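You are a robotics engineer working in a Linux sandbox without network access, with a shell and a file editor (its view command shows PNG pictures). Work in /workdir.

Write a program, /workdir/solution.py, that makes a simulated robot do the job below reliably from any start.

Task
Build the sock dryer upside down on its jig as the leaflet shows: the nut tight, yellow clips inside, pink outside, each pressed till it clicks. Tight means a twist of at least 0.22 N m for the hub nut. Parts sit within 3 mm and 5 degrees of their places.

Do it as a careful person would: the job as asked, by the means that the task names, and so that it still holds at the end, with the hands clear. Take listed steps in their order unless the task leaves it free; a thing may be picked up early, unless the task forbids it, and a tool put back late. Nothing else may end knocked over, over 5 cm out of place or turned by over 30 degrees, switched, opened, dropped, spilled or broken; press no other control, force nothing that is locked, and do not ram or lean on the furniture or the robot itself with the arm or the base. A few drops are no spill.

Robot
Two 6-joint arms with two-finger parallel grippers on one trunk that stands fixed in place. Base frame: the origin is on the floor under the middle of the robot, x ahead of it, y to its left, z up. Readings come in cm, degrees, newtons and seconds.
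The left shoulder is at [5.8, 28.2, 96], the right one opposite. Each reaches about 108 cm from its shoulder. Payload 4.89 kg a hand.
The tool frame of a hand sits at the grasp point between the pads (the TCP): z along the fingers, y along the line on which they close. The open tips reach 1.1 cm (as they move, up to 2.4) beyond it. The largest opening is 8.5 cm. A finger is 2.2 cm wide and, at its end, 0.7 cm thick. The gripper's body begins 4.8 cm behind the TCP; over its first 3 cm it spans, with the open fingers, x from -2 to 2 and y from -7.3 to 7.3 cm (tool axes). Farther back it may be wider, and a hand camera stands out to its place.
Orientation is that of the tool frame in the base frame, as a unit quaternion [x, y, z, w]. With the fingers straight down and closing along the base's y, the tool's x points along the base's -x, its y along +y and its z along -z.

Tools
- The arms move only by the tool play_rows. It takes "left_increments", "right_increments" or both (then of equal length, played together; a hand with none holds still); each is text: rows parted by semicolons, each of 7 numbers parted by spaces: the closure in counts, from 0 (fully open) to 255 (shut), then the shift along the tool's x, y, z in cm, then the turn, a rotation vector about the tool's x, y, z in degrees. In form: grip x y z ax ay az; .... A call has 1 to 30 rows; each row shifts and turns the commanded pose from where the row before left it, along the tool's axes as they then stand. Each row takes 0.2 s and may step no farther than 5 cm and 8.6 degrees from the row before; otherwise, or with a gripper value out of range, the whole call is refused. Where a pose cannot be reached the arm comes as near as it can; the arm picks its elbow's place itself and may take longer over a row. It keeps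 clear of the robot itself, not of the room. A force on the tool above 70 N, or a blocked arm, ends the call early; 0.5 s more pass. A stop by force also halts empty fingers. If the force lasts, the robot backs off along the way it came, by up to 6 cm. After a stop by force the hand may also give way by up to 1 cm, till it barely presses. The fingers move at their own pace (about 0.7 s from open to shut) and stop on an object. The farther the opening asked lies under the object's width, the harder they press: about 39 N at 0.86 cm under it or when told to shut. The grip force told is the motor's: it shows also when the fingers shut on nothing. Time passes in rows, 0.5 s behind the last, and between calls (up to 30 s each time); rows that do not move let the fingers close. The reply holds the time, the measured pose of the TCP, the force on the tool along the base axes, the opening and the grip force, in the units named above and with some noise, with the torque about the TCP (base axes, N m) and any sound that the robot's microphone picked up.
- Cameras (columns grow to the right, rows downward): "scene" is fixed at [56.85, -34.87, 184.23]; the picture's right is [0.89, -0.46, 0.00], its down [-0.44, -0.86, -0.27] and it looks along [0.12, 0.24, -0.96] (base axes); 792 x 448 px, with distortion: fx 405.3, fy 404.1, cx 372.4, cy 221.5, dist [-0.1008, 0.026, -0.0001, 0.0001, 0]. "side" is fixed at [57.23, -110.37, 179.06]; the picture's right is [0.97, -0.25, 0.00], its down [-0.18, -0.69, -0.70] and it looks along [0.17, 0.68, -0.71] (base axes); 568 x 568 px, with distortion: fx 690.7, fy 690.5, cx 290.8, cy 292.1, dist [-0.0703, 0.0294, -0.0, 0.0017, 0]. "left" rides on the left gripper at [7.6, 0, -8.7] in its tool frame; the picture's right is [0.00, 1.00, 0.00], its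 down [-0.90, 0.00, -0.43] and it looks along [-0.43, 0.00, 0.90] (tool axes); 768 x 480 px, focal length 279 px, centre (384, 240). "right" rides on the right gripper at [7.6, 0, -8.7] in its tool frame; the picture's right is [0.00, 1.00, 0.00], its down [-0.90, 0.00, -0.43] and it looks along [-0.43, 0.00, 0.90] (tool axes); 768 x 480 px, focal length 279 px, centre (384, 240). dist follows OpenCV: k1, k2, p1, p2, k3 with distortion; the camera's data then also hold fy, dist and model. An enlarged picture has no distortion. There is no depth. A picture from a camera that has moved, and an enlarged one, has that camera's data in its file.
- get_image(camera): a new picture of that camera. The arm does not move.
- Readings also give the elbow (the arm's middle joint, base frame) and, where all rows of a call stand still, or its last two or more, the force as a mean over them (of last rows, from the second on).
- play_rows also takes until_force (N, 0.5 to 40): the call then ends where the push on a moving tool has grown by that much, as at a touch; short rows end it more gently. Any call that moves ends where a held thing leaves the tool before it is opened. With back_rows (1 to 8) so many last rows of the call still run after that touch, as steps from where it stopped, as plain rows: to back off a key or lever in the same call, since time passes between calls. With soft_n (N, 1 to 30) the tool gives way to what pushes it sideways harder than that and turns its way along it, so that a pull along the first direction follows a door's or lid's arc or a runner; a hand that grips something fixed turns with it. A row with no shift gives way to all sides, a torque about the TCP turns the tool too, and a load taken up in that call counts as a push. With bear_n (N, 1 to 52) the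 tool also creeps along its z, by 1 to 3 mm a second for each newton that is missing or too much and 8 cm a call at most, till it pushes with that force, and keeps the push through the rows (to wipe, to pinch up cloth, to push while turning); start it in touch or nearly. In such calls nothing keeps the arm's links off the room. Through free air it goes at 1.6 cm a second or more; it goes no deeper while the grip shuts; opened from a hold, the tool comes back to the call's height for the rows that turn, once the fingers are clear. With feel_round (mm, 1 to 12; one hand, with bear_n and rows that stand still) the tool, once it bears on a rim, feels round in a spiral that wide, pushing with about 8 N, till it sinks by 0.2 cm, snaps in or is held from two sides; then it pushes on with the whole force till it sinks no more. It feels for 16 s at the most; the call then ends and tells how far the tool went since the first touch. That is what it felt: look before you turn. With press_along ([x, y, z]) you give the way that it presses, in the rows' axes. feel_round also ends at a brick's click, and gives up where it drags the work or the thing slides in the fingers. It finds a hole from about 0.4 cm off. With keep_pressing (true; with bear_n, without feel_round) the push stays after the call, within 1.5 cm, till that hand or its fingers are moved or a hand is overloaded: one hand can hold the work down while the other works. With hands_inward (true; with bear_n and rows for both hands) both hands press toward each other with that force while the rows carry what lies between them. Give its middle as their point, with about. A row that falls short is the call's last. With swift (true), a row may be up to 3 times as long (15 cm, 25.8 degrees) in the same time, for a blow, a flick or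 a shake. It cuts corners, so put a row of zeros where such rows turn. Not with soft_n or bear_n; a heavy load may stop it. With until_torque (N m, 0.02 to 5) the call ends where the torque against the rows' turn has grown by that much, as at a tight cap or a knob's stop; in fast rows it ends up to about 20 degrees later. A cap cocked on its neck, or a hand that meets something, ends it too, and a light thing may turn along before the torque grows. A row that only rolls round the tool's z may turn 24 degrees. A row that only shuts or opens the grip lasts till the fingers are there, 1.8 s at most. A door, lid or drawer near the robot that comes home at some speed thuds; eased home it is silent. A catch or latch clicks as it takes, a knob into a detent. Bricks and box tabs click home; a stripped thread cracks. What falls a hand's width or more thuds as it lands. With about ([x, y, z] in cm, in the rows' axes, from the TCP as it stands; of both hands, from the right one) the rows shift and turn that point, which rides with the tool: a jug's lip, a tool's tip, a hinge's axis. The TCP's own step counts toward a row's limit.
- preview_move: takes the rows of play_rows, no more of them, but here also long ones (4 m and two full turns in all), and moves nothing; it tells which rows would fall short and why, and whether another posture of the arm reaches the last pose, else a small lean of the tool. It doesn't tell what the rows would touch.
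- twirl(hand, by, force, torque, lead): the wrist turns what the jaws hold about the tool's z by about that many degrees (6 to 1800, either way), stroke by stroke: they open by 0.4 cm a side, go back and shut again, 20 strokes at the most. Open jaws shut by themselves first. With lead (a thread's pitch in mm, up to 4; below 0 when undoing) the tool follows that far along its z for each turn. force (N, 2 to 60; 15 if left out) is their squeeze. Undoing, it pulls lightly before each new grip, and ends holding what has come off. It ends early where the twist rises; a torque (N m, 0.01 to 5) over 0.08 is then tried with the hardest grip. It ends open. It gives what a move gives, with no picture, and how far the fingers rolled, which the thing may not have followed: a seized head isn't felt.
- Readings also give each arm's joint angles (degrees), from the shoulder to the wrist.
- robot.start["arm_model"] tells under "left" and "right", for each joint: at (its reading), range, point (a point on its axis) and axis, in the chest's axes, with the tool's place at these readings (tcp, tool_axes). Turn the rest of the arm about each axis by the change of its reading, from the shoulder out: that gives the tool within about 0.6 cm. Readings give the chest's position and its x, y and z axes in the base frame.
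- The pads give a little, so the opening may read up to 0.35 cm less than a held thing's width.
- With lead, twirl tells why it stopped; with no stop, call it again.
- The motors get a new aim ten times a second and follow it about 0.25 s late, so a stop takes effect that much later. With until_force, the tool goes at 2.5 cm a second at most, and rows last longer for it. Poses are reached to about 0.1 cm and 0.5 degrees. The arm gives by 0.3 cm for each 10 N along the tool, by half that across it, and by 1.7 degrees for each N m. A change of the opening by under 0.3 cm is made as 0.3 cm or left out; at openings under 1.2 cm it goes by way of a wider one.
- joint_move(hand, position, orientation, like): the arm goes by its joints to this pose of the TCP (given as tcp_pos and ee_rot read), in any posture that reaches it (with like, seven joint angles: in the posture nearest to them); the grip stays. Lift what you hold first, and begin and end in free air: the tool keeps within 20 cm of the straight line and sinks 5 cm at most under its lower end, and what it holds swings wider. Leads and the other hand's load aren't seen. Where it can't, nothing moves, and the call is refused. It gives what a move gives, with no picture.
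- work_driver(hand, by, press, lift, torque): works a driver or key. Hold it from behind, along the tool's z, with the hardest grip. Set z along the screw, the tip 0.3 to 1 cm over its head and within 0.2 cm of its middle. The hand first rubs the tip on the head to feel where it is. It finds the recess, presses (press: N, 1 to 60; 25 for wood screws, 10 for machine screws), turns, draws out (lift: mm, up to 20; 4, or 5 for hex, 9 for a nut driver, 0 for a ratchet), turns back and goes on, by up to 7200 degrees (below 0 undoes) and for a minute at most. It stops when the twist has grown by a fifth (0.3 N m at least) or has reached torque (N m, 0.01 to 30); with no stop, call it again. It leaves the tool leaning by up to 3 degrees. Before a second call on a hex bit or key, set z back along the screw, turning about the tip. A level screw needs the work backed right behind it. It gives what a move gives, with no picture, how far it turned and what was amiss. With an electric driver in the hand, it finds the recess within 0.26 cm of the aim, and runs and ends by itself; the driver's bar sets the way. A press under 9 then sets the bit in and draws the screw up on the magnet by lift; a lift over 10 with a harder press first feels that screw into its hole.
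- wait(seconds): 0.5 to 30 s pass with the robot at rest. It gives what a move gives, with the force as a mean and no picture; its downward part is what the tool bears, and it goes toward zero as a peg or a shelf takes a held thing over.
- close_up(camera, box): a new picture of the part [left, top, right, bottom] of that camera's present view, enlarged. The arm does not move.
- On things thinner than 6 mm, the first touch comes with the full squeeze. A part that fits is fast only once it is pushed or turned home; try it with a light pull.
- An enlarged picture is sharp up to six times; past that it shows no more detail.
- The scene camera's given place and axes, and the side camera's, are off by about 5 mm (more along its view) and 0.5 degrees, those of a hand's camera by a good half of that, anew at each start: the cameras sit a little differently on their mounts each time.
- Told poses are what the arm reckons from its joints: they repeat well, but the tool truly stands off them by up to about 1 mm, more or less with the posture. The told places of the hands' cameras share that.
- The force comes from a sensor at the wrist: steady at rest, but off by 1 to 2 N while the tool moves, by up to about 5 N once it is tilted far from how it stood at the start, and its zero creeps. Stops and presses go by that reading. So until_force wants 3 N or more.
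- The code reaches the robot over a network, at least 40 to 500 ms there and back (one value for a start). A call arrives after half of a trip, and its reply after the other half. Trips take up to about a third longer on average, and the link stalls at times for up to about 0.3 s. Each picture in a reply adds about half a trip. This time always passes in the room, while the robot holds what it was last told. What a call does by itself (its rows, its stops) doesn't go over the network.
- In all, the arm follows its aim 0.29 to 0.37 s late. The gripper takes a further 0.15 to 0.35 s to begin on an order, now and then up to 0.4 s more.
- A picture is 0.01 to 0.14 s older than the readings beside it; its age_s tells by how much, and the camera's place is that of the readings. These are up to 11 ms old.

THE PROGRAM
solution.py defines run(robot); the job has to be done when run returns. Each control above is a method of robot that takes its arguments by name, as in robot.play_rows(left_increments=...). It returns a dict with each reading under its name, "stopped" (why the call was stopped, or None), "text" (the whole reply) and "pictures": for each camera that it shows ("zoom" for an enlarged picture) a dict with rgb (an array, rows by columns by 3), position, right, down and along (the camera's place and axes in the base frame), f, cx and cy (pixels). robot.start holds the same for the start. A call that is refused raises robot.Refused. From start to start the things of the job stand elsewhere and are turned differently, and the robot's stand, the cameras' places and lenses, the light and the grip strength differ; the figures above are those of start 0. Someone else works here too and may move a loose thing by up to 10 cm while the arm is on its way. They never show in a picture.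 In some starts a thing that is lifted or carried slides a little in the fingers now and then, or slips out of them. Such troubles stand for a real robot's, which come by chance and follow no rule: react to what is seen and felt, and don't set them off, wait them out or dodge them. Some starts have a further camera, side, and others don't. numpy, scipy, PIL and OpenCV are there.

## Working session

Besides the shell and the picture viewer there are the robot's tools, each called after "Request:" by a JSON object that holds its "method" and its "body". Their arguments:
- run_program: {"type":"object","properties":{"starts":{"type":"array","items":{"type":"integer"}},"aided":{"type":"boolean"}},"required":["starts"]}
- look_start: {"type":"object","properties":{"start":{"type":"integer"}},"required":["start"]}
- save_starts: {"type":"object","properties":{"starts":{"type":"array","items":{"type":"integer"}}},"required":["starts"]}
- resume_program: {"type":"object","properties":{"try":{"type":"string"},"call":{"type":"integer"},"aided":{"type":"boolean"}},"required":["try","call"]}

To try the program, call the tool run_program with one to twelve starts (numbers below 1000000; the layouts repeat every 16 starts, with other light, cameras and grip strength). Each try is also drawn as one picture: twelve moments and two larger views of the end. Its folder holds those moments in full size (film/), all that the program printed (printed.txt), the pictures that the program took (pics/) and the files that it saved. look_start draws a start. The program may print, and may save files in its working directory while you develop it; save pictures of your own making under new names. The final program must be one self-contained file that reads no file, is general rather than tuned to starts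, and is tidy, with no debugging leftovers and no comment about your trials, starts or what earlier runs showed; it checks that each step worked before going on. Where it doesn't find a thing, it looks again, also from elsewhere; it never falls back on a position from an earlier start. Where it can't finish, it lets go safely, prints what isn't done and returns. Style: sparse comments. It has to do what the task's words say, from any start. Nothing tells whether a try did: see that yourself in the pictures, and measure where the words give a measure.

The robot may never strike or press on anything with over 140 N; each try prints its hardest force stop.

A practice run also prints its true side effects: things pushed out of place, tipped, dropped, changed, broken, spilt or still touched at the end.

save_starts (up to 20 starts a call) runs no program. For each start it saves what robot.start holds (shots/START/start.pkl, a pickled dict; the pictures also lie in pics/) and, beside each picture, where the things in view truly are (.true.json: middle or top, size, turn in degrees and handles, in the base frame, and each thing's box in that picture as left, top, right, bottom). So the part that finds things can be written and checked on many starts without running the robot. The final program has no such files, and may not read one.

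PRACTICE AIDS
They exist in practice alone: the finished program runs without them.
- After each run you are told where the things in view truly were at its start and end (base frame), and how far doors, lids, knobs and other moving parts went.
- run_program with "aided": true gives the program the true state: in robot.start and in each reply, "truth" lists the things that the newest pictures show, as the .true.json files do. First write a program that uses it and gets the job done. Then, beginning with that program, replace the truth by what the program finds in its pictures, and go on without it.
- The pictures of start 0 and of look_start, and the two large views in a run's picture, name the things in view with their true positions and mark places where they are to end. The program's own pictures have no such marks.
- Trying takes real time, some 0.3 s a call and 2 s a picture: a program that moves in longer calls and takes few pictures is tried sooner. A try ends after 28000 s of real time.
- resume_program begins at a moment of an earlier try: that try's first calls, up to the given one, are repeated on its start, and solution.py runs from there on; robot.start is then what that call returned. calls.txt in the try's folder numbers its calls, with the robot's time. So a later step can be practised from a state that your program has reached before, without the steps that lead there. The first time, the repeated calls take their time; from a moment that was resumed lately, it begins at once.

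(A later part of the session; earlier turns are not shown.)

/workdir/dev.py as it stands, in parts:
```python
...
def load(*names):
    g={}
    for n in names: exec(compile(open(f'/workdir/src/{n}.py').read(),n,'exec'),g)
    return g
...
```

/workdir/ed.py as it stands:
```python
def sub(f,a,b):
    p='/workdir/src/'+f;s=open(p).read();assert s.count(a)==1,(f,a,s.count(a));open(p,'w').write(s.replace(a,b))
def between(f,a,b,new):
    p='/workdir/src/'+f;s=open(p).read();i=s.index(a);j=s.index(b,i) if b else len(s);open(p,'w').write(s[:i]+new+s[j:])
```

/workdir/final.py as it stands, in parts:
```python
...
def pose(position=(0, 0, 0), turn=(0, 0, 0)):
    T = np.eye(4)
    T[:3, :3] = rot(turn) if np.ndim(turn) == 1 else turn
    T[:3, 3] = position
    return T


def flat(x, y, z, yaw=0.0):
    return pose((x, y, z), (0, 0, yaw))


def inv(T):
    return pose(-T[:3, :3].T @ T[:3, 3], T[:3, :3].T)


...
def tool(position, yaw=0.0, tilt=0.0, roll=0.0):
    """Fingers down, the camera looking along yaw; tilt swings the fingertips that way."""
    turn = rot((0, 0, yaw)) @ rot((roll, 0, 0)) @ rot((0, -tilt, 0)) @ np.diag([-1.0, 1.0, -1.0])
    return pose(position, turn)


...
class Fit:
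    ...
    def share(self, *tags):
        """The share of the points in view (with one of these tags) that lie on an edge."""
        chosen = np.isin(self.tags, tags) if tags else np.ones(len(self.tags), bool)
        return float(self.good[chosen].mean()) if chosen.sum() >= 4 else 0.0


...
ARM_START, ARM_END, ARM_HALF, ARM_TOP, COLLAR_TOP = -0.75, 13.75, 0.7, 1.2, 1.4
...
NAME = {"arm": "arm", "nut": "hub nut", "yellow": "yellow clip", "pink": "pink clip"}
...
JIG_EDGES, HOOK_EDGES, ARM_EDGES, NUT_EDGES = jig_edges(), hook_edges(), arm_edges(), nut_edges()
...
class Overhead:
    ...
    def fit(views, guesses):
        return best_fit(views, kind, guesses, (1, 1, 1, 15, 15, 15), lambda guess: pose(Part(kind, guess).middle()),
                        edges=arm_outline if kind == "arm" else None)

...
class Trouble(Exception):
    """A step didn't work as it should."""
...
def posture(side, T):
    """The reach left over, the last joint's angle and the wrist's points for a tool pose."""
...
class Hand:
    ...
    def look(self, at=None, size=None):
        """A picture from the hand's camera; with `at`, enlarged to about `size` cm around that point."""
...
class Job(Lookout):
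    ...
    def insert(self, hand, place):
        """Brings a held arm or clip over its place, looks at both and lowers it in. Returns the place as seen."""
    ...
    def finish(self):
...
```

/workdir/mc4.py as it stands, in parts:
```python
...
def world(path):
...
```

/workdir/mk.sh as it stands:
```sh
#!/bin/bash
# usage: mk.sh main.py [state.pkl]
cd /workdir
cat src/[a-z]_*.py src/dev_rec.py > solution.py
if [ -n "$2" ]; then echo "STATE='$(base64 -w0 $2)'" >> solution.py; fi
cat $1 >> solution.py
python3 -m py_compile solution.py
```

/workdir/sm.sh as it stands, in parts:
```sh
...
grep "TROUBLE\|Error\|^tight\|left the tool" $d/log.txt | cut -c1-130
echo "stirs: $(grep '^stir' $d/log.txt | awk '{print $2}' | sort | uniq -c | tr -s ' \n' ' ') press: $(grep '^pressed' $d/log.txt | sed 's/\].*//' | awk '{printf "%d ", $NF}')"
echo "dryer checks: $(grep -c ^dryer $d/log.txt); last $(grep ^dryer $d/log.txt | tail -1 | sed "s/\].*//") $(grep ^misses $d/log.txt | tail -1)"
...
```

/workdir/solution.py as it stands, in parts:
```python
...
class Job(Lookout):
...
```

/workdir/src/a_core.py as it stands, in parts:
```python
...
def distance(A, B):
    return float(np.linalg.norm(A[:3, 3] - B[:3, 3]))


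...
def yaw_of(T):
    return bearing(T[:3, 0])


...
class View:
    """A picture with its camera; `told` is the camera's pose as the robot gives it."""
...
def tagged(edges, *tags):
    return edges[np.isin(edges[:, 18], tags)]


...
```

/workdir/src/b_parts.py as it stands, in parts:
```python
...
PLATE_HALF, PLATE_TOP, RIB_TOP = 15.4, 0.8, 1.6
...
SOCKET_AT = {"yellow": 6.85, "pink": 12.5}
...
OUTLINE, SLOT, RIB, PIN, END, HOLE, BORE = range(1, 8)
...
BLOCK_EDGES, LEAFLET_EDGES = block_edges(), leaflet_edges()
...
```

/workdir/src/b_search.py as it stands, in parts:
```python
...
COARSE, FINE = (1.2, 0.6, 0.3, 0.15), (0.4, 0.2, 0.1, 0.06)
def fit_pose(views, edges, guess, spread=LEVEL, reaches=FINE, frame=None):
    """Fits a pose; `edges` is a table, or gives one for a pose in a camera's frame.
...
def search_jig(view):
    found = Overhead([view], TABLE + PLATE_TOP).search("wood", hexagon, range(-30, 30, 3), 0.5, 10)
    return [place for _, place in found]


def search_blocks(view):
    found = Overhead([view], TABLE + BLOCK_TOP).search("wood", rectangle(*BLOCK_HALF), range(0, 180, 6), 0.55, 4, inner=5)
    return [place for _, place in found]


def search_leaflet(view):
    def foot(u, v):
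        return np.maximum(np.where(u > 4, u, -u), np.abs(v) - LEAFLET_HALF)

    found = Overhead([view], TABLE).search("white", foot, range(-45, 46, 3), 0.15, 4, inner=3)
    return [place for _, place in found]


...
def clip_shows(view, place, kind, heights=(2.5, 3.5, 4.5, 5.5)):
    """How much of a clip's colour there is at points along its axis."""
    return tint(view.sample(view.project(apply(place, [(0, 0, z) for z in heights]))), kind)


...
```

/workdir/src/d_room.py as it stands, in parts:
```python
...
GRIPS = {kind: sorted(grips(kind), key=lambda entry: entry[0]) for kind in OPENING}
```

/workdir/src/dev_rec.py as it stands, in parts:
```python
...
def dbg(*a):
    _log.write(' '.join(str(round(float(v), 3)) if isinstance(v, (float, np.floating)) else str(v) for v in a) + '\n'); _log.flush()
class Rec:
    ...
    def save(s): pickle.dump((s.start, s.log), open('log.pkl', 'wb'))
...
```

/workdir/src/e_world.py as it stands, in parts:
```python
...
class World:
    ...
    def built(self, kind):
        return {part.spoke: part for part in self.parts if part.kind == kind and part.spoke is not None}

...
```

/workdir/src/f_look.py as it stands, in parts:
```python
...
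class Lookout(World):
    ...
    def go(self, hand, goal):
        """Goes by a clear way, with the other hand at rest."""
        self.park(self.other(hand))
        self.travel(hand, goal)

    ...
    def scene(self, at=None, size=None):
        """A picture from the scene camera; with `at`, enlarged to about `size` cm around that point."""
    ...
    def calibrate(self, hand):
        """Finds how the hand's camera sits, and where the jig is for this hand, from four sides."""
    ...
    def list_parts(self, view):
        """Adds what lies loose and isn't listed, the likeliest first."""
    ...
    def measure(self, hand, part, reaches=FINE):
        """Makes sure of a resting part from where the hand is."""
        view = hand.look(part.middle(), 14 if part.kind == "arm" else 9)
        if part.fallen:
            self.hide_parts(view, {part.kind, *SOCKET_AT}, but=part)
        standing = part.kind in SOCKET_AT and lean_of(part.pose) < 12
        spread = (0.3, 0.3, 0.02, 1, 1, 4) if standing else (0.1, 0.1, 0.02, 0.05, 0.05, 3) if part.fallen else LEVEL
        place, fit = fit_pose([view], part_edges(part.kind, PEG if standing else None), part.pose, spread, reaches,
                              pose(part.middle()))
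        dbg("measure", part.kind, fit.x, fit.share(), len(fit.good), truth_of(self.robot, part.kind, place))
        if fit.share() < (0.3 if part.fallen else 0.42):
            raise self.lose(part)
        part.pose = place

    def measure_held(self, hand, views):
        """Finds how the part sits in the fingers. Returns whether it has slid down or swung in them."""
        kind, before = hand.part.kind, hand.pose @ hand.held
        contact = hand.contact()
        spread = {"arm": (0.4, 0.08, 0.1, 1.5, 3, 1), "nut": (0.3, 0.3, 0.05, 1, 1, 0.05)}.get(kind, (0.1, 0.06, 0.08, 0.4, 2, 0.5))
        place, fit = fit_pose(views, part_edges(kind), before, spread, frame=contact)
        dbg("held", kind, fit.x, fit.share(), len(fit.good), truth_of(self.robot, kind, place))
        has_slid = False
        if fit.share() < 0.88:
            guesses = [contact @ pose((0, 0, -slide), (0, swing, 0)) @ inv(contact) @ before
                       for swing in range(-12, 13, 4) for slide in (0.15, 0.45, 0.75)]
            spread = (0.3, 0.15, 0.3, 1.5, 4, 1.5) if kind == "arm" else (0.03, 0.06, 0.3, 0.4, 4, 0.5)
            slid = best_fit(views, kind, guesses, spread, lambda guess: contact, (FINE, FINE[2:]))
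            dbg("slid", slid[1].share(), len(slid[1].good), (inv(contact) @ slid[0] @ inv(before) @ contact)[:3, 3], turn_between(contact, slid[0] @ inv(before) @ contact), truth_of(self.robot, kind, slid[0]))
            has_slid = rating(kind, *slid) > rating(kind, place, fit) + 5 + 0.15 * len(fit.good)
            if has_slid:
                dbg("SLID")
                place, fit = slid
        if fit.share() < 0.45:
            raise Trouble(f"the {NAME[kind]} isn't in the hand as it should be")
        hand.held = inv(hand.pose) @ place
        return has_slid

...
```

```bash
cd /workdir; cat > ends.py <<'EOF'
import sys,glob,re
from PIL import Image,ImageDraw
ds=sys.argv[1:]; W=320
M=Image.new('RGB',(W*4,W*((len(ds)+3)//4)))
for k,d in enumerate(ds):
    f=sorted(glob.glob(d+'/pics/*zoom*.png'),key=lambda f:int(f.split('/')[-1].split('_')[0]))[-1]
    im=Image.open(f).convert('RGB'); s=min(im.size); im=im.crop(((im.width-s)//2,(im.height-s)//2,(im.width+s)//2,(im.height+s)//2)).resize((W,W),Image.LANCZOS)
    ImageDraw.Draw(im).text((4,4),d.split('/')[-1],fill=(255,255,0)); M.paste(im,((k%4)*W,(k//4)*W))
M.save('v/s.png')
EOF
python3 ends.py runs/047_start*; for s in 39 41; do grep -B9 "TROUBLE the hub nut isn't in" runs/047_start$s/log.txt | grep -v "^ \[" | cut -c1-170; done; for s in 61 62; do grep "^dryer\|^misses" runs/047_start$s/log.txt | sed 's/\] \[.*//' | paste - - | cut -c1-150; done
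```

```text
   #157 play_ l t 311.9 [82.0, 47.13, 76.92] F [0.2, -0.1, -0.1] M [0.03, 0.06, 0.02] w 3.56 42.0  
   #158 play_ l t 313.2 [82.01, 47.13, 78.41] F [0.5, -0.1, 0.3] M [0.02, 0.09, -0.01] w 3.56 41.7  
   #159 close_up left
held nut [-0.033 -0.003  0.018  0.048  0.033 -0.   ] 0.688 64 
slid 0.656 64 [ 0.006 -0.001 -0.091] [ 0.065  1.238 -0.04 ] 
   #160 play_ l t 318.9 [78.28, 1.03, 82.54] F [0.0, 0.0, 0.4] M [-0.02, 0.0, 0.01] w 3.56 42.2  
   #161 close_up left
held nut [-0.007 -0.     0.013 -0.06  -0.002  0.   ] 0.422 64 
slid 0.439 66 [-0.021  0.003 -0.359] [0.063 0.39  0.035] 
TROUBLE the hub nut isn't in the hand as it should be
--
   #189 play_ r t 388.6 [71.37, 21.99, 76.88] F [0.5, -0.5, 0.1] M [0.07, 0.05, 0.0] w 3.56 42.4  
   #190 play_ r t 389.9 [71.38, 21.98, 78.39] F [-0.2, 0.0, -0.8] M [0.01, -0.05, -0.01] w 3.56 41.8  
   #191 close_up right
held nut [ 0.074  0.021  0.015 -0.023  0.303  0.   ] 0.714 63 
slid 0.762 63 [0.058 0.021 0.062] [0.042 0.165 0.004] 
   #192 play_ r t 394.2 [78.21, 0.71, 82.48] F [-0.1, -0.2, 0.3] M [0.03, -0.04, 0.0] w 3.56 41.2  
   #193 close_up right
held nut [-0.009  0.001  0.011 -0.06   0.199  0.   ] 0.444 63 
slid 0.468 62 [-0.033 -0.002 -0.31 ] [ 0.006 -0.624 -0.   ] 
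TROUBLE the hub nut isn't in the hand as it should be
   #157 play_ r t 284.1 [95.71, -30.01, 76.91] F [-0.8, 0.2, 1.6] M [-0.04, -0.13, 0.01] w 3.55 38.8  
   #158 play_ r t 285.2 [95.74, -29.95, 78.34] F [-0.1, -0.5, 0.0] M [0.06, -0.02, -0.01] w 3.55 39.1  
   #159 close_up right
held nut [-0.037 -0.033  0.023 -0.085 -0.011  0.   ] 0.746 63 
slid 0.746 63 [-0.04  -0.034  0.033] [-0.053  0.058  0.024] 
   #160 play_ r t 288.2 [83.24, -14.11, 82.45] F [0.3, -0.4, 0.0] M [0.07, 0.05, 0.0] w 3.55 38.8  
   #161 close_up right
held nut [-0.009 -0.002  0.011  0.032  0.106  0.   ] 0.444 63 
slid 0.46 63 [-0.013 -0.001  0.028] [0.026 0.291 0.015] 
TROUBLE the hub nut isn't in the hand as it should be
dryer [ 0.003  0.098 -1.124  2.699  1.352  0.246  2.442  4.413  1.841	misses [ 0.382  0.002 -0.323  0.159  0.675  0.197]
dryer [-0.009  0.103 -1.201  2.669  1.352  0.295  2.523  0.841  1.908	misses [ 0.366 -0.006 -0.331  0.146 -0.136  0.191]
dryer [ 0.025  0.103 -1.235  0.576  1.338  0.346  2.542  0.869  1.888	misses [-0.117 -0.052 -0.346  0.159 -0.104  0.195]
dryer [ 0.03   0.104 -1.246  0.599  1.349  0.38   0.803  0.903  1.891	misses [-0.116 -0.057 -0.344 -0.222 -0.095  0.196]
dryer [ 0.039  0.097 -1.175  0.548  1.224  2.752  0.705  0.917  0.94 	misses [-0.119 -0.075  0.194 -0.214 -0.065  0.005]
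dryer [ 0.067  0.078 -1.092  0.705  1.378  0.209  0.851  1.091  1.066	misses [-0.095 -0.049 -0.338 -0.13   0.023  0.051]
dryer [-0.021  0.095 -0.488  0.592  1.319  0.257  0.893  1.022  1.005	misses [ 0.096  0.183 -0.142 -0.024  0.075  0.165]
dryer [-0.02   0.1   -1.206  0.689  1.371  0.341  0.863  1.052  1.052	misses [-0.065  0.007 -0.314 -0.22  -0.102 -0.006]
dryer [-0.011  0.055 -0.126  0.687  1.441  0.438  0.946  1.007  1.   	misses [0.17  0.293 0.021 0.121 0.176 0.227]
dryer [-0.013  0.101 -1.264  0.679  1.159  0.618  0.929  1.032  1.035	misses [-0.084 -0.061 -0.273 -0.218 -0.114 -0.02 ]
dryer [-0.011  0.072 -0.304  0.703  1.196  0.993  0.954  1.043  1.035	misses [0.143 0.193 0.081 0.061 0.138 0.205]
dryer [-0.004  0.102 -1.325  0.824  0.684  1.151  0.995  1.105  1.082	misses [-0.072 -0.189 -0.177 -0.215 -0.106 -0.02 ]
dryer [ 0.03   0.076 -0.958  0.852  0.722  1.139  0.959  0.976  1.109	misses [-0.011 -0.12  -0.08  -0.089 -0.004  0.075]
dryer [-0.024 -0.006  0.485  1.102  0.655  2.333  0.52   0.393  0.929	misses [0.372 0.292 0.651 0.233 0.188 0.311]
dryer [-0.025 -0.02  -0.101  1.216  0.654  0.225  0.489  0.455  1.009	misses [0.234 0.141 0.053 0.086 0.049 0.164]
dryer [-0.039  0.021 -0.507  0.063  0.705  0.297  0.574  0.525  1.054	misses [-0.08   0.062 -0.065 -0.043 -0.055  0.098]
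dryer [ 0.047  0.081 -1.039  0.708  5.908  4.025  4.961  3.243  2.991	misses [-0.067  0.972  0.515  0.767  0.487  0.478]
dryer [ 0.06   0.07  -0.937  0.743  0.782  3.905  4.894  3.145  2.967	misses [-0.05  -0.131  0.519  0.795  0.504  0.496]
dryer [ 0.05   0.072 -0.936  0.72   0.874  3.74   0.565  2.836  2.909	misses [-0.047 -0.101  0.486 -0.156  0.427  0.481]
dryer [ 0.034  0.081 -0.974  0.67   0.779  0.826  0.731  2.968  2.95 	misses [-0.052 -0.115 -0.158 -0.145  0.429  0.479]
dryer [-0.001  0.087 -0.916  0.552  0.675  0.913  1.185 -0.353  2.982	misses [-0.04  -0.088 -0.112 -0.054 -0.315  0.489]
dryer [ 0.041  0.062 -0.927  0.706  0.678  0.836  1.139 -0.468 -0.341	misses [-0.052 -0.133 -0.132 -0.024 -0.3   -0.239]
dryer [ 0.012  0.08  -0.731  0.559  0.509  0.563  1.401  0.599 -0.244	misses [-0.004 -0.09  -0.141  0.054 -0.047 -0.167]
dryer [-0.031  0.096 -1.23   0.638  0.754  1.083  0.478  1.399  0.134	misses [-0.08  -0.122 -0.149 -0.312 -0.044 -0.221]
dryer [-0.057  0.064 -0.913  0.594  0.609  0.543  0.624  1.349  0.111	misses [-0.022 -0.046 -0.144 -0.183  0.002 -0.184]
dryer [-0.068  0.053 -0.859  0.611  0.587  0.48   0.551  0.115  0.16 	misses [-0.008 -0.025 -0.129 -0.182 -0.265 -0.175]
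dryer [-0.081  0.034 -0.687  0.56   0.531  0.388  0.294  0.76   0.106	misses [ 0.015  0.02  -0.082 -0.184 -0.093 -0.165]
dryer [-0.094  0.037 -0.622  1.241  1.414  1.385 -0.716  0.576  0.692	misses [ 0.189  0.242  0.156 -0.396 -0.129 -0.024]
dryer [-0.091  0.032 -0.565  1.241  1.388  1.293  0.618  0.5    0.652	misses [ 0.198  0.248  0.154 -0.084 -0.128 -0.022]
dryer [-0.062  0.037 -0.673  1.415 -0.147  1.486  0.61   0.413  0.639	misses [ 0.198 -0.144  0.149 -0.104 -0.146 -0.034]
dryer [-0.047  0.093 -1.043  1.475  0.409  0.707  1.218  0.582  0.658	misses [ 0.156 -0.133 -0.172 -0.108 -0.19  -0.069]
dryer [-0.042  0.095 -1.094  0.827  0.498  0.771  1.214  0.615  0.701	misses [ 0.001 -0.132 -0.175 -0.121 -0.191 -0.069]
dryer [-0.054  0.087 -1.123  0.851  0.471  0.731  0.437  0.679  0.809	misses [-0.002 -0.134 -0.179 -0.297 -0.195 -0.065]
dryer [-0.05   0.09  -1.13   0.867  0.518  0.78   1.048  0.676  0.801	misses [-0.001 -0.129 -0.174 -0.166 -0.194 -0.065]
```

View /workdir/v/s.png

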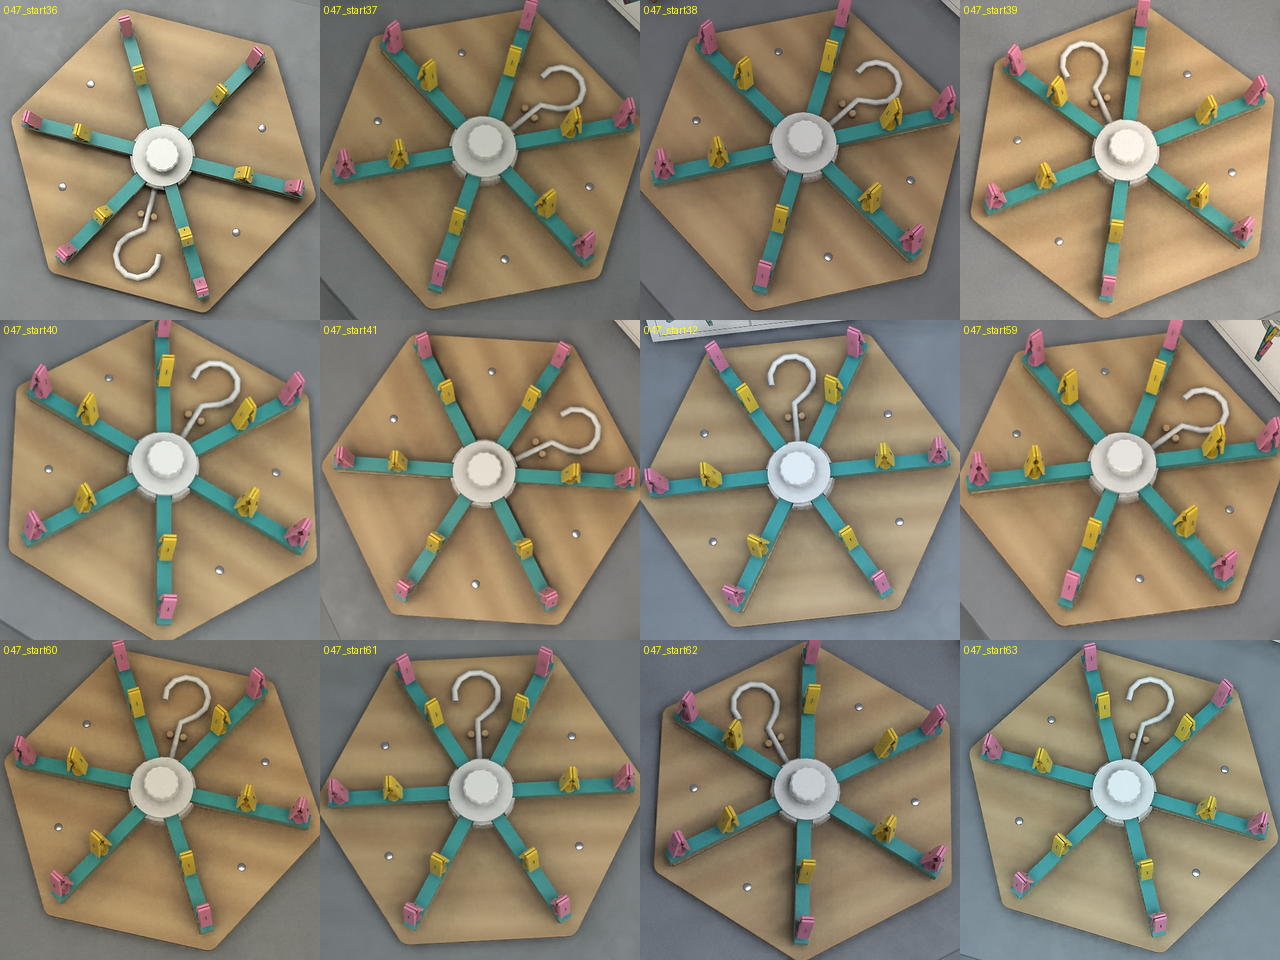

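```bash
cd /workdir; for d in runs/035_start* runs/047_start*; do echo "$(basename $d): $(grep '^held nut' $d/log.txt | sed 's/.*\] //' | awk '{printf "%s ", $1}')"; done | paste - - -; ls runs/047_start39/pics | grep -i "zoom.png" | tr '\n' ' ' | cut -c1-500; grep -n "^ *1\(59\|61\)\b" runs/047_start39/calls.txt | cut -c1-200
```

```text
035_start48: 0.608 0.812 0.703 	035_start51: 0.779 0.79 0.71 	035_start53: 0.785 0.726 0.5 
035_start55: 0.754 0.492 	035_start56: 0.681 0.812 0.75 	035_start58: 0.73 0.726 0.435 0.71 0.484 
047_start36: 0.7 0.71 0.532 	047_start37: 0.734 0.734 0.594 	047_start38: 0.769 0.787 0.656 
047_start39: 0.688 0.422 0.714 0.444 0.738 0.475 	047_start40: 0.597 0.778 0.677 	047_start41: 0.746 0.444 0.742 0.484 
047_start42: 0.758 0.758 0.532 	047_start59: 0.738 0.672 	047_start60: 0.754 0.844 0.719 
047_start61: 0.758 0.758 	047_start62: 0.766 0.797 0.641 	047_start63: 0.742 0.694 
028_zoom.png 030_zoom.png 034_zoom.png 038_zoom.png 043_zoom.png 055_zoom.png 058_zoom.png 060_zoom.png 064_zoom.png 068_zoom.png 072_zoom.png 079_zoom.png 082_zoom.png 084_zoom.png 088_zoom.png 091_zoom.png 095_zoom.png 103_zoom.png 107_zoom.png 109_zoom.png 113_zoom.png 116_zoom.png 120_zoom.png 127_zoom.png 129_zoom.png 132_zoom.png 135_zoom.png 138_zoom.png 142_zoom.png 148_zoom.png 151_zoom.png 153_zoom.png 161_zoom.png 163_zoom.png 166_zoom.png 170_zoom.png 173_zoom.png 180_zoom.png 182_zo
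159:159 313.6 s close_up
161:161 319.3 s close_up
```

```bash
cd /workdir; cat > /tmp/n.py <<'EOF'
import pickle,sys
from PIL import Image
import numpy as np
M=Image.new('RGB',(1280,400))
st,log=pickle.load(open('/workdir/runs/047_start39/log.pkl','rb'))
for k,n in enumerate((159,161)):
    M.paste(Image.fromarray(np.asarray(log[n-1][2]['pictures']['zoom']['rgb'])).resize((640,400)),(640*k,0))
M.save('/workdir/v/s.png')
EOF
python3 /tmp/n.py
```

```text
(no output)
```

View /workdir/v/s.png

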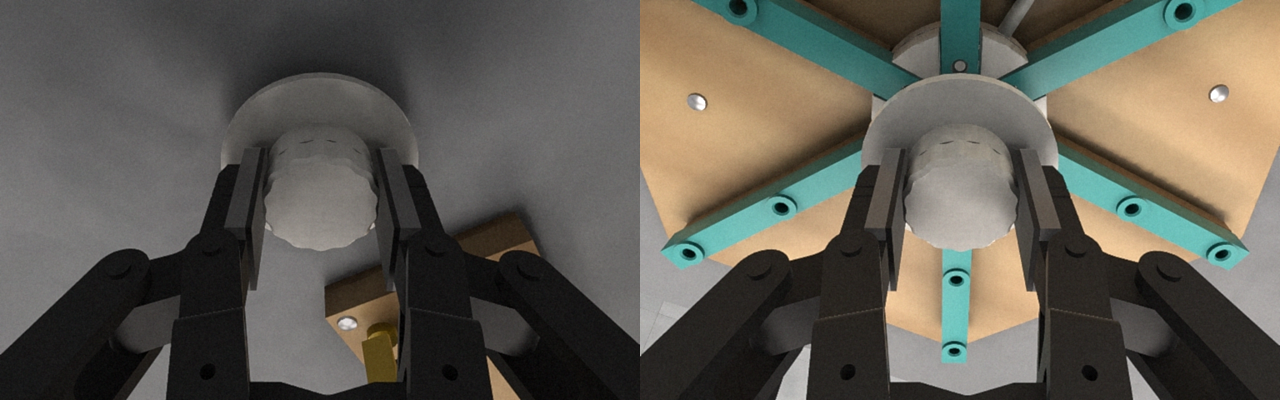

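```bash
cd /workdir; cat > /tmp/e.py <<'EOF'
from ed import *
sub('f_look.py','''        if fit.share() < 0.45:
            raise Trouble(f"the {NAME[kind]} isn't in the hand''','''        if fit.share() < (0.3 if kind == "nut" else 0.45):
            raise Trouble(f"the {NAME[kind]} isn't in the hand''')
EOF
PYTHONPATH=. python3 /tmp/e.py; python3 fin.py; awk 'length>125{print FILENAME":"NR": "length}' final.py | wc -l; awk 'length>128' final.py; echo; echo "lowest shares by check:"; for k in "held arm" "held yellow" "held pink" "measure arm" "measure nut" "measure yellow" "measure pink"; do echo "$k: $(cat runs/035_start*/log.txt runs/047_start*/log.txt | grep "^$k" | sed 's/.*\] //' | awk '{print $1}' | sort -n | head -8 | tr '\n' ' ')"; done; echo "nut: $(cat runs/035_start*/log.txt runs/047_start*/log.txt | grep '^nut' | sed 's/^[^]]*\] //' | awk '{print $1}' | sort -n | head -6 | tr '\n' ' ')"; echo "calib: $(cat runs/035_start*/log.txt runs/047_start*/log.txt | grep '^calib' | sed 's/^[^]]*\] //' | awk '{print $1}' | sort -n | head -6 | tr '\n' ' ')"; cat runs/035_start*/log.txt runs/047_start*/log.txt | grep '^dryer' | sed 's/^[^]]*\] \[//; s/\].*//' | awk '{m=0; for(i=3;i<=8;i++) m+=$i/6; print m, $1, $2}' | sort -n | head -3
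```

```text
lines 2024 once: ['Exception', 'callable', 'map', 'next', 'run', 'str'] longest 133 over 130: 4
12
            sections = [(x, y, z) for x in np.linspace(ARM_START, ARM_END, 30) for y in (-ARM_HALF, ARM_HALF) for z in (0, ARM_TOP)]
    standing = [(abs(tilt - 10) / 8 + (tilt < 0), tool((0, 0, 5.8), yaw, tilt)) for yaw in (0, 180) for tilt in range(-35, 36, 5)]
        items = [(view, JIG_EDGES, lambda x, view=view: inv(view.told @ pose(x[:3], x[3:6])) @ self.jig @ flat(x[6], x[7], 0, x[8]))
        spread = {"arm": (0.4, 0.08, 0.1, 1.5, 3, 1), "nut": (0.3, 0.3, 0.05, 1, 1, 0.05)}.get(kind, (0.1, 0.06, 0.08, 0.4, 2, 0.5))
        """Lowers the held part past a rim that high over its seat, feeling round where it catches. Returns whether it went in."""
        grip = min((grip for cost, grip in GRIPS["nut"] if cost == 0), key=lambda grip: abs(posture(hand.side, seat @ grip)[1] + 40))
        steps = [(self.jig is not None and self.hands[1].jig is not None and self.blocks, "finding the jig", self.find_fixtures),

lowest shares by check:
held arm: 0.409 0.477 0.66 0.688 0.695 0.707 0.717 0.726 
held yellow: 0.463 0.761 0.762 0.773 0.783 0.791 0.818 0.83 
held pink: 0.575 0.885 0.889 0.894 0.896 0.9 0.9 0.902 
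measure arm: 0.0 0.017 0.022 0.485 0.629 0.641 0.665 0.677 
measure nut: 0.0 0.364 0.571 0.578 0.605 0.641 0.648 0.67 
measure yellow: 0.18 0.229 0.353 0.394 0.423 0.458 0.467 0.489 
measure pink: 0.456 0.604 0.613 0.615 0.624 0.772 0.773 0.815 
nut: 0.788 0.826 0.839 0.845 0.859 0.862 
calib: 0.905 0.946 0.948 0.949 0.95 0.951 
0.653667 0.919 0.766
0.684167 0.905 0.809
0.689333 0.865 0.798
```

```bash
cd /workdir; for s in 39 40 42 60; do echo "== $s"; grep -B7 "TROUBLE.*isn't where it was" runs/047_start$s/log.txt | grep -v "^ \[\|^       " | sed 's/np.float64//g; s/array//g; s/  */ /g' | cut -c1-210; done
```

```text
== 39
 #123 close_up left
locate arm [(([64.799, 24.614]), 76, [0.86, 0.92, 0.9, 0.57]), (([67.973, 37.238]), -104, [0.87, 1.0, 0.1, 0.07])]
collars 1 [0.16 0.07 0.11 0.14]
plan arm 4.425 left (([6. , 0. , 2.559]), ([-1., 0., 0.]), ([ 0., 0., -1.]), ([80.269, -0.183, 75.596]), -30)
 #124 play_ l t 251.3 [66.3, 30.52, 79.59] F [0.0, -0.2, 0.8] M [0.05, 0.01, 0.01] w 2.39 0.0 
 #125 close_up left
measure arm [-0.067 -0.114 -0. 0. -0. 0.006] 0.017 177 
TROUBLE the arm isn't where it was
== 40
measure arm [-0.043 -0.073 -0.001 0.006 -0.011 0.174] 0.897 184 
seated [0.073 0.022 0. ] [0. 0.012 0.174]
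checkpoint 88
 #89 play_ r t 204.6 [79.67, -27.73, 89.72] F [0.0, 0.5, 0.0] M [-0.07, 0.02, 0.0] w 2.38 0.1 
 #90 close_up right
locate arm [(([ 76.296, -35.057]), 90, [0.81, 0.5, 1.0, 0.75]), (([ 76.336, -22.058]), -90, [0.82, 0.5, 0.0, 0.03])]
collars 1 [0.01 0.01 0. 0.01]
TROUBLE the arm isn't where it was
== 42
 #329 play_ l t 746.1 [90.52, 17.06, 85.17] F [-0.8, 0.3, 1.0] M [0.03, -0.05, 0.07] w 2.76 0.0 
 #330 close_up left
measure yellow [ 0.04 -0.041 0.001 -0.106 0.149 -0.027] 0.98 99 
 #331 play_ l t 747.2 [90.56, 17.08, 84.75] F [-0.4, 0.3, 1.1] M [0.04, 0.0, 0.06] w 2.76 0.1 
 #332 play_ l t 749.7 [90.49, 17.09, 80.32] F [-0.2, 0.2, 1.3] M [0.09, 0.03, 0.05] w 2.76 0.1 {'until_force': 5} 
 #333 close_up left
measure yellow [ 0.01 -0.034 0.014 0.031 -0.052 -0.985] 0.394 94 
TROUBLE the yellow clip isn't where it was
== 60
 #143 play_ l t 250.3 [95.41, 12.33, 90.52] F [-0.7, -0.1, 0.5] M [0.05, -0.08, 0.01] w 2.4 0.2 
 #144 close_up left
locate nut [(([96.04 , 11.925]), 0, [0.62, 0.0, 0.0, 0.0])]
plan nut 3.745 left (([-0.282, -0.076, 2.988]), ([-0.951, -0.255, -0.174]), ([ 0.168, 0.045, -0.985]), ([71.304, 21.827, 74.001]), None)
 #145 play_ l t 253.7 [95.7, 11.9, 80.46] F [-0.6, 0.5, 0.6] M [-0.05, -0.04, -0.02] w 5.2 0.1 
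 #146 close_up left
measure nut [ 0.012 0.008 0.014 0.004 -0.002 0.376] 0.364 88 
TROUBLE the hub nut isn't where it was
```

```bash
cd /workdir; cat > /tmp/e.py <<'EOF'
from ed import *
sub('f_look.py','if fit.share() < (0.3 if part.fallen else 0.42):','if fit.share() < (0.42 if part.kind == "arm" and not part.fallen else 0.3):')
sub('d_room.py','''            sections = [(x, y, z) for x in np.linspace(ARM_START, ARM_END, 30) for y in (-ARM_HALF, ARM_HALF) for z in (0, ARM_TOP)]
''','''            sections = list(itertools.product(np.linspace(ARM_START, ARM_END, 30), (-ARM_HALF, ARM_HALF), (0, ARM_TOP)))
''')
sub('d_room.py','''tool((0, 0, 5.8), yaw, tilt)) for yaw in (0, 180) for tilt in range(-35, 36, 5)]''','''tool((0, 0, 5.8), yaw, tilt))
                for yaw in (0, 180) for tilt in range(-35, 36, 5)]''')
sub('f_look.py','''        items = [(view, JIG_EDGES, lambda x, view=view: inv(view.told @ pose(x[:3], x[3:6])) @ self.jig @ flat(x[6], x[7], 0, x[8]))
                 for view in views]
''','''        items = [(view, JIG_EDGES,
                  lambda x, told=view.told: inv(told @ pose(x[:3], x[3:6])) @ self.jig @ flat(x[6], x[7], 0, x[8]))
                 for view in views]
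''')
sub('f_look.py','''        spread = {"arm": (0.4, 0.08, 0.1, 1.5, 3, 1), "nut": (0.3, 0.3, 0.05, 1, 1, 0.05)}.get(kind, (0.1, 0.06, 0.08, 0.4, 2, 0.5))
''','''        spread = {"arm": (0.4, 0.08, 0.1, 1.5, 3, 1),
                  "nut": (0.3, 0.3, 0.05, 1, 1, 0.05)}.get(kind, (0.1, 0.06, 0.08, 0.4, 2, 0.5))
''')
sub('g_job.py','"""Lowers the held part past a rim that high over its seat, feeling round where it catches. Returns whether it went in."""','"""Lowers the held part past a rim, feeling round where it catches. Returns whether it went in."""')
sub('g_job.py','''        grip = min((grip for cost, grip in GRIPS["nut"] if cost == 0), key=lambda grip: abs(posture(hand.side, seat @ grip)[1] + 40))
''','''        upright = [grip for cost, grip in GRIPS["nut"] if cost == 0]
        grip = min(upright, key=lambda grip: abs(posture(hand.side, seat @ grip)[1] + 40))
''')
sub('g_job.py','''        steps = [(self.jig is not None and self.hands[1].jig is not None and self.blocks, "finding the jig", self.find_fixtures),''','''        steps = [(self.blocks, "finding the jig and the clips", self.find_fixtures),''')
EOF
PYTHONPATH=. python3 /tmp/e.py; python3 fin.py; cp final.py solution.py; cp -r src src_bak9; grep -n "#" solution.py | grep -v "# ----" ; tail -32 solution.py
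```

```text
lines 2028 once: ['Exception', 'callable', 'map', 'next', 'run', 'str'] longest 128 over 130: 0
138:# Colour weights that fall across an edge, from a part's face outward.
313:# Jig: origin on the table under the hub's stud, x toward the middle of a side of its plate.
320:# Arm: origin under its pin hole, x toward the sockets.
325:# Nut: origin under its middle.
328:# Clip: origin at the peg's tip, z toward the jaws, y across its flat faces.
333:# Block that holds the clips: origin on the table under its middle, x along it.
337:# Leaflet: origin at the middle of its foot, x toward its back.
692:STIFFNESS = np.array([50.0, 50.0, 18.0])  # N for each cm that the tool is held back from its aim
894:# Parts lying along x on a level top: a clip on a flat face or on a lever, an arm upright, on a side or on its back.

    def build(self):
        troubles = 0
        for _ in range(150):
            if not self.steps_left() or troubles > 19:
                break
            try:
                if troubles and self.blocks:
                    self.recover()
                self.steps_left()[0][1]()
                troubles = 0
            except (Trouble, ValueError, self.robot.Refused) as trouble:
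                print(f"Trouble: {trouble}.")
                troubles += 1

    def finish(self):
        for hand in self.hands:
            try:
                self.free(hand)
                self.park(hand)
            except (Trouble, ValueError, self.robot.Refused) as trouble:
                print(f"Trouble: {trouble}.")
        missing = [name for name, _ in self.steps_left()] + self.doubts
        print("Not done: " + "; ".join(missing) + "." if missing else "The dryer is built.")


def run(robot):
    job = Job(robot)
    try:
        job.build()
    finally:
        job.finish()
```

```bash
cd /workdir; cat > /tmp/cs.py <<'EOF'
import sys,glob; sys.path.insert(0,'/workdir')
from mc4 import *
for d in sorted(glob.glob('runs/035_start*')+glob.glob('runs/047_start*')):
    f=sorted(glob.glob(d+'/state_*.pkl'),key=lambda f:int(f.split('_')[-1][:-4]))[-1]; job=world(f)
    st,log=pickle.load(open(d+'/log.pkl','rb'))
    r=[x for x in log if x[0]=='close_up' and x[1]['camera']=='scene'][-1][2]
    v=View(r['pictures']['zoom']); v.camera=job.scene_shift@v.told
    print(d[5:],job.leaflet is not None,len(job.blocks),v.told[:3,3].round(),{k:round(float(min([clip_shows(v,p.pose,k).max() for p in job.built(k).values()],default=9)),2) for k in SOCKET_AT})
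EOF
python3 /tmp/cs.py
```

```text
035_start48 True 2 [ 57. -16. 185.] {'yellow': 1.0, 'pink': 1.0}
035_start51 True 2 [ 57.  10. 186.] {'yellow': 1.0, 'pink': 1.0}
035_start53 True 2 [ 55.  25. 195.] {'yellow': 1.0, 'pink': 1.0}
035_start55 True 2 [ 60.  12. 183.] {'yellow': 1.0, 'pink': 1.0}
035_start56 True 2 [ 54.  30. 177.] {'yellow': 1.0, 'pink': 1.0}
035_start58 True 2 [ 26. -25. 221.] {'yellow': 0.0, 'pink': 9.0}
047_start36 True 2 [ 87.   4. 189.] {'yellow': 1.0, 'pink': 1.0}
047_start37 True 2 [ 43. -38. 216.] {'yellow': 1.0, 'pink': 1.0}
047_start38 True 2 [ 47. -22. 178.] {'yellow': 1.0, 'pink': 1.0}
047_start39 True 2 [ 52.  18. 181.] {'yellow': 1.0, 'pink': 1.0}
047_start40 True 2 [ 48. -13. 178.] {'yellow': 1.0, 'pink': 1.0}
047_start41 True 2 [ 72. -29. 189.] {'yellow': 1.0, 'pink': 1.0}
047_start42 True 2 [ 52. -19. 193.] {'yellow': 1.0, 'pink': 1.0}
047_start59 True 2 [ 42. -32. 181.] {'yellow': 1.0, 'pink': 1.0}
047_start60 True 2 [ 45. -12. 191.] {'yellow': 1.0, 'pink': 1.0}
047_start61 True 2 [ 50.  -4. 190.] {'yellow': 1.0, 'pink': 1.0}
047_start62 True 2 [ 53.  18. 191.] {'yellow': 1.0, 'pink': 1.0}
047_start63 True 2 [ 57.  -8. 188.] {'yellow': 1.0, 'pink': 0.85}
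```

```bash
cd /workdir; cat > /tmp/e.py <<'EOF'
from ed import *
between('f_look.py','    def find_fixtures(self):','    def calibrate(','''    def overviews(self):
        """Pictures of the table: the scene camera's and then, as long as more are wanted, the hands' from high up."""
        yield self.scene()
        for yaw in (0, 25):
            for hand in self.hands:
                self.go(hand, tool((66, (8 + yaw) * hand.sign, 112), yaw * hand.sign, 45))
                yield hand.look()

    def find_jig(self):
        for view in self.overviews():
            for place in search_jig(view):
                place, fit = fit_pose([view], JIG_EDGES, place, reaches=COARSE)
                dbg("jig seen", place[:3, 3], yaw_of(place), fit.share(OUTLINE))
                if fit.share(OUTLINE) > 0.4:
                    return place
        raise Trouble("the jig isn't in sight")

    def find_leaflet(self, view):
        fits = [fit_pose([view], LEAFLET_EDGES, place, reaches=(2, 1, 0.6, 0.3)) for place in search_leaflet(view)
                if distance(place, self.jig) < 55]
        leaflet, fit = max(fits, key=lambda entry: entry[1].share(), default=(None, None))
        return leaflet if fit and fit.share() > 0.55 else None

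    def find_blocks(self):
        blocks = []
        for view in self.overviews():
            for place in search_blocks(view):
                place, fit = fit_pose([view], tagged(BLOCK_EDGES, OUTLINE), place, reaches=COARSE)
                dbg("block seen", place[:3, 3], yaw_of(place), fit.share())
                if fit.share() > 0.4 and all(distance(place, other) > PLATE_HALF for other in blocks + [self.jig]):
                    blocks.append(place)
            if len(blocks) >= len(SOCKET_AT):
                break
        return blocks

    def find_fixtures(self):
        self.jig = seen = self.find_jig()
        self.leaflet = self.find_leaflet(self.overview)
        for hand in self.hands:
            self.calibrate(hand)
        self.jig = self.hands[0].jig
        self.scene_shift = self.jig @ inv(seen) @ self.scene_shift
        if self.leaflet is not None:
            self.leaflet = self.jig @ inv(seen) @ self.leaflet
        self.blocks = self.find_blocks()
        if not self.blocks:
            raise Trouble("the blocks of clips aren't in sight")
        dbg("fixtures", self.jig[:3, 3], self.leaflet is not None and (self.leaflet[:2, 3], yaw_of(self.leaflet)), [(b[:2, 3], yaw_of(b)) for b in self.blocks])
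        self.list_parts(self.overview)

''')
EOF
PYTHONPATH=. python3 /tmp/e.py; cat > ta.py <<'EOF'
def main(robot):
    job=Job(robot)
    ov=job.overviews
    def only_hands():
        for k,v in enumerate(ov()):
            if k: yield v
    job.overviews=only_hands
    job.find_fixtures()
    dbg([(p.kind) for p in job.parts].count('yellow'),[(p.kind) for p in job.parts].count('pink'),len(job.parts))
    job.finish()
EOF
./mk.sh ta.py; cat fs.py | head -30
```

```text
"""fallen-fit test sets"""
import sys,glob,pickle,time
from dev import *; from mont import mont
G=load('a_core','b_parts','b_search','c_hand','d_room','e_world'); G['dbg']=lambda *a:0
def get(f):
    s=pickle.load(open(f,'rb')); vs=[]
    for d in s['views']:
        v=G['View'].__new__(G['View']); v.__dict__.update(d); v.rgb=v.rgb.astype(np.float32); v.smooth=cv2.GaussianBlur(v.rgb,(0,0),0.8); vs.append(v)
    w=G['World'](); w.jig,w.leaflet,w.blocks=(s['world'][k] for k in ('jig','leaflet','blocks'))
    for x in s['world']['parts']:
        p=G['Part'](x['kind'],x['pose']); p.__dict__.update(x); w.parts.append(p)
    s['views'],s['world']=vs,w
    return s
def describe(s,T):
    if T is None: return 'none'
    p=G['Part'](s['kind'],T); mid=p.middle(); out='mid %s lean %5.1f'%(mid.round(1),G['lean_of'](T))
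    if s['kind']!='nut':
        sf=p.surface(); out+=' low %.2f gap %.2f'%(sf[:,2].min()-74,s['world'].room().gap(np.column_stack([sf,np.zeros(len(sf))])))
    if s['truth']:
        x=min((t for t in s['truth'] if s['kind'] in t['name']),key=lambda t:np.linalg.norm(mid-t['centre']))
        out+=' T %.2f %.0f'%(np.linalg.norm(mid-x['centre']),G['lean_of'](T)-x['tilt'])
    return out
if __name__=='__main__':
    for f in sorted(glob.glob('sets/*')):
        s=get(f); print(f[5:-4],s['kind'][0],'%.2f'%(s['share'] or 0),describe(s,s['place']))
```

Request:
{"method": "run_program", "body": {"starts": [0,9], "aided": true}}

```text
start 0: the program ran to its end; ended at 76 s after 32 calls; force stops 0; side effects: none; picture: runs/048_start0/film.png
truly, at the start (base frame, cm): dryer arm middle [75.4, 22.4, 74.7], turned -89.0 degrees; dryer arm middle [66.2, -28.5, 74.7], turned -68.0 degrees; dryer arm middle [67.7, 7.2, 74.7], turned 31.0 degrees; dryer arm middle [68.7, -53.1, 74.7], turned -155.0 degrees; dryer arm middle [70.3, 21.4, 74.7], turned 101.0 degrees; dryer arm middle [74.7, -36.7, 74.7], turned -98.0 degrees; hub nut middle [108.1, 24.8, 75.2], turned 168.0 degrees; yellow sock clip middle [80.0, 28.0, 78.0], turned -90.0 degrees; yellow sock clip middle [80.0, 22.5, 78.0], turned -90.0 degrees; yellow sock clip middle [80.0, 17.0, 78.0], turned -90.0 degrees; yellow sock clip middle [85.6, 28.0, 78.0], turned -90.0 degrees; yellow sock clip middle [85.6, 22.5, 78.0], turned -90.0 degrees; yellow sock clip middle [85.6, 17.0, 78.0], turned -90.0 degrees; pink sock clip middle [80.0, -35.0, 78.0], turned -90.0 degrees; pink sock clip middle [80.0, -40.5, 78.0], turned -90.0 degrees; pink sock clip middle [80.0, -46.0, 78.0], turned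 -90.0 degrees
truly, at the end (base frame, cm): dryer arm middle [75.4, 22.4, 74.7], turned -89.0 degrees; dryer arm middle [66.2, -28.5, 74.7], turned -68.0 degrees; dryer arm middle [67.7, 7.2, 74.7], turned 31.0 degrees; dryer arm middle [68.7, -53.1, 74.7], turned -155.0 degrees; dryer arm middle [70.3, 21.4, 74.7], turned 101.0 degrees; dryer arm middle [74.7, -36.7, 74.7], turned -98.0 degrees; hub nut middle [108.1, 24.8, 75.2], turned 168.0 degrees; yellow sock clip middle [80.0, 28.0, 78.0], turned -90.0 degrees; yellow sock clip middle [80.0, 22.5, 78.0], turned -90.0 degrees; yellow sock clip middle [80.0, 17.0, 78.0], turned -90.0 degrees; yellow sock clip middle [85.6, 28.0, 78.0], turned -90.0 degrees; yellow sock clip middle [85.6, 22.5, 78.0], turned -90.0 degrees; yellow sock clip middle [85.6, 17.0, 78.0], turned -90.0 degrees; pink sock clip middle [80.0, -35.0, 78.0], turned -90.0 degrees; pink sock clip middle [80.0, -40.5, 78.0], turned -90.0 degrees; pink sock clip middle [80.0, -46.0, 78.0], turned -90.0 degrees
Not done: the arms; the hub nut; tightening the nut; lining up the arms; the yellow clips; the pink clips; the last check.

start 9: the program ran to its end; ended at 85 s after 32 calls; force stops 0; side effects: none; picture: runs/048_start9/film.png
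truly, at the start (base frame, cm): dryer arm middle [85.7, 6.7, 74.7], turned 165.0 degrees; dryer arm middle [72.0, -44.8, 74.7], turned 13.0 degrees; dryer arm middle [107.2, 17.1, 74.7], turned 17.0 degrees; dryer arm middle [80.4, -33.2, 74.7], turned 5.0 degrees; dryer arm middle [79.1, 26.8, 74.7], turned -92.0 degrees; dryer arm middle [103.2, -49.0, 74.7], turned 69.0 degrees; hub nut middle [95.8, -29.9, 75.2], turned -97.0 degrees; yellow sock clip middle [85.0, 23.0, 78.0], turned -90.0 degrees; yellow sock clip middle [85.0, 17.5, 78.0], turned -90.0 degrees; yellow sock clip middle [85.0, 12.0, 78.0], turned -90.0 degrees; yellow sock clip middle [90.6, 23.0, 78.0], turned -90.0 degrees; yellow sock clip middle [90.6, 17.5, 78.0], turned -90.0 degrees; yellow sock clip middle [90.6, 12.0, 78.0], turned -90.0 degrees; pink sock clip middle [85.0, -40.0, 78.0], turned -90.0 degrees; pink sock clip middle [85.0, -45.5, 78.0], turned -90.0 degrees; pink sock clip middle [85.0, -51.0, 78.0], turned -90.0 degrees
truly, at the end (base frame, cm): dryer arm middle [85.7, 6.7, 74.7], turned 165.0 degrees; dryer arm middle [72.0, -44.8, 74.7], turned 13.0 degrees; dryer arm middle [107.2, 17.1, 74.7], turned 17.0 degrees; dryer arm middle [80.4, -33.2, 74.7], turned 5.0 degrees; dryer arm middle [79.1, 26.8, 74.7], turned -92.0 degrees; dryer arm middle [103.2, -49.0, 74.7], turned 69.0 degrees; hub nut middle [95.8, -29.9, 75.2], turned -97.0 degrees; yellow sock clip middle [85.0, 23.0, 78.0], turned -90.0 degrees; yellow sock clip middle [85.0, 17.5, 78.0], turned -90.0 degrees; yellow sock clip middle [85.0, 12.0, 78.0], turned -90.0 degrees; yellow sock clip middle [90.6, 23.0, 78.0], turned -90.0 degrees; yellow sock clip middle [90.6, 17.5, 78.0], turned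 -90.0 degrees; yellow sock clip middle [90.6, 12.0, 78.0], turned -90.0 degrees; pink sock clip middle [85.0, -40.0, 78.0], turned -90.0 degrees; pink sock clip middle [85.0, -45.5, 78.0], turned -90.0 degrees; pink sock clip middle [85.0, -51.0, 78.0], turned -90.0 degrees
Not done: the arms; the hub nut; tightening the nut; lining up the arms; the yellow clips; the pink clips; the last check.
```

```bash
cd /workdir; for s in 0 9; do grep "^jig seen\|^block seen\|^fixtures\|^[0-9]\|Trace\|Error" runs/048_start$s/log.txt | sed 's/array//g' | cut -c1-200; done; grep "^fixtures" runs/047_start41/log.txt | sed 's/array//g'; python3 - <<'EOF'
from PIL import Image
import glob
fs=sorted(glob.glob('/workdir/runs/048_start9/pics/*_left.png')+glob.glob('/workdir/runs/048_start9/pics/*_right.png'))
print([f.split('/')[-1] for f in fs])
fs=fs[-4:]
M=Image.new('RGB',(1280,800))
for k,f in enumerate(fs): M.paste(Image.open(f).convert('RGB').resize((640,400)),((k%2)*640,(k//2)*400))
M.save('/workdir/v/s.png')
EOF
```

```text
jig seen [77.932 -8.973 73.996] 0.011 1.0
block seen [82.507 22.51  74.   ] 90.099 0.725
block seen [ 84.056 -38.85   74.   ] 123.838 0.361
block seen [79.921  0.313 74.   ] 82.59 0.175
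block seen [ 81.115 -16.926  74.   ] 88.407 0.141
block seen [ 82.798 -40.38   74.002] 90.216 0.675
block seen [82.552 22.521 74.002] 90.183 0.65
block seen [ 80.016 -18.008  74.   ] 94.459 0.113
block seen [79.361  0.228 74.   ] 90.487 0.1
fixtures [78.132 -8.996 73.996] (([101.744, -12.77 ]), 8.970235520443191) [(([82.507, 22.51 ]), 90.09940385961777), (([ 82.798, -40.38 ]), 90.21643575352557)]
6 6 19
jig seen [ 83.213 -14.225  74.01 ] 0.354 0.978
block seen [87.81  17.53  74.001] 90.093 0.775
block seen [ 87.939 -42.976  73.999] 90.425 0.383
block seen [81.07  -4.348 74.   ] 90.962 0.106
block seen [ 81.163 -23.222  74.   ] 96.898 0.163
block seen [87.395 17.475 74.001] 90.163 0.675
block seen [ 87.659 -45.483  74.001] 90.194 0.767
block seen [ 80.517 -23.819  74.   ] 97.761 0.071
block seen [80.351 -4.669 74.   ] 89.607 0.062
fixtures [ 83.343 -13.982  74.01 ] (([108.194, -18.522]), 13.005785861807034) [(([87.81, 17.53]), 90.09285204743703), (([ 87.659, -45.483]), 90.19363400710587)]
6 0 13
fixtures [ 83.391 -13.909  74.005] (([108.013, -19.438]), 13.216030496023016) [(([ 87.902, -45.605]), 89.88376611769425), (([87.981, 17.738]), 90.07524286874246)]
['000_left.png', '000_right.png', '006_left.png', '009_left.png', '011_left.png', '014_left.png', '017_left.png', '022_right.png', '024_right.png', '027_right.png', '030_right.png', '035_left.png', '039_right.png']
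```

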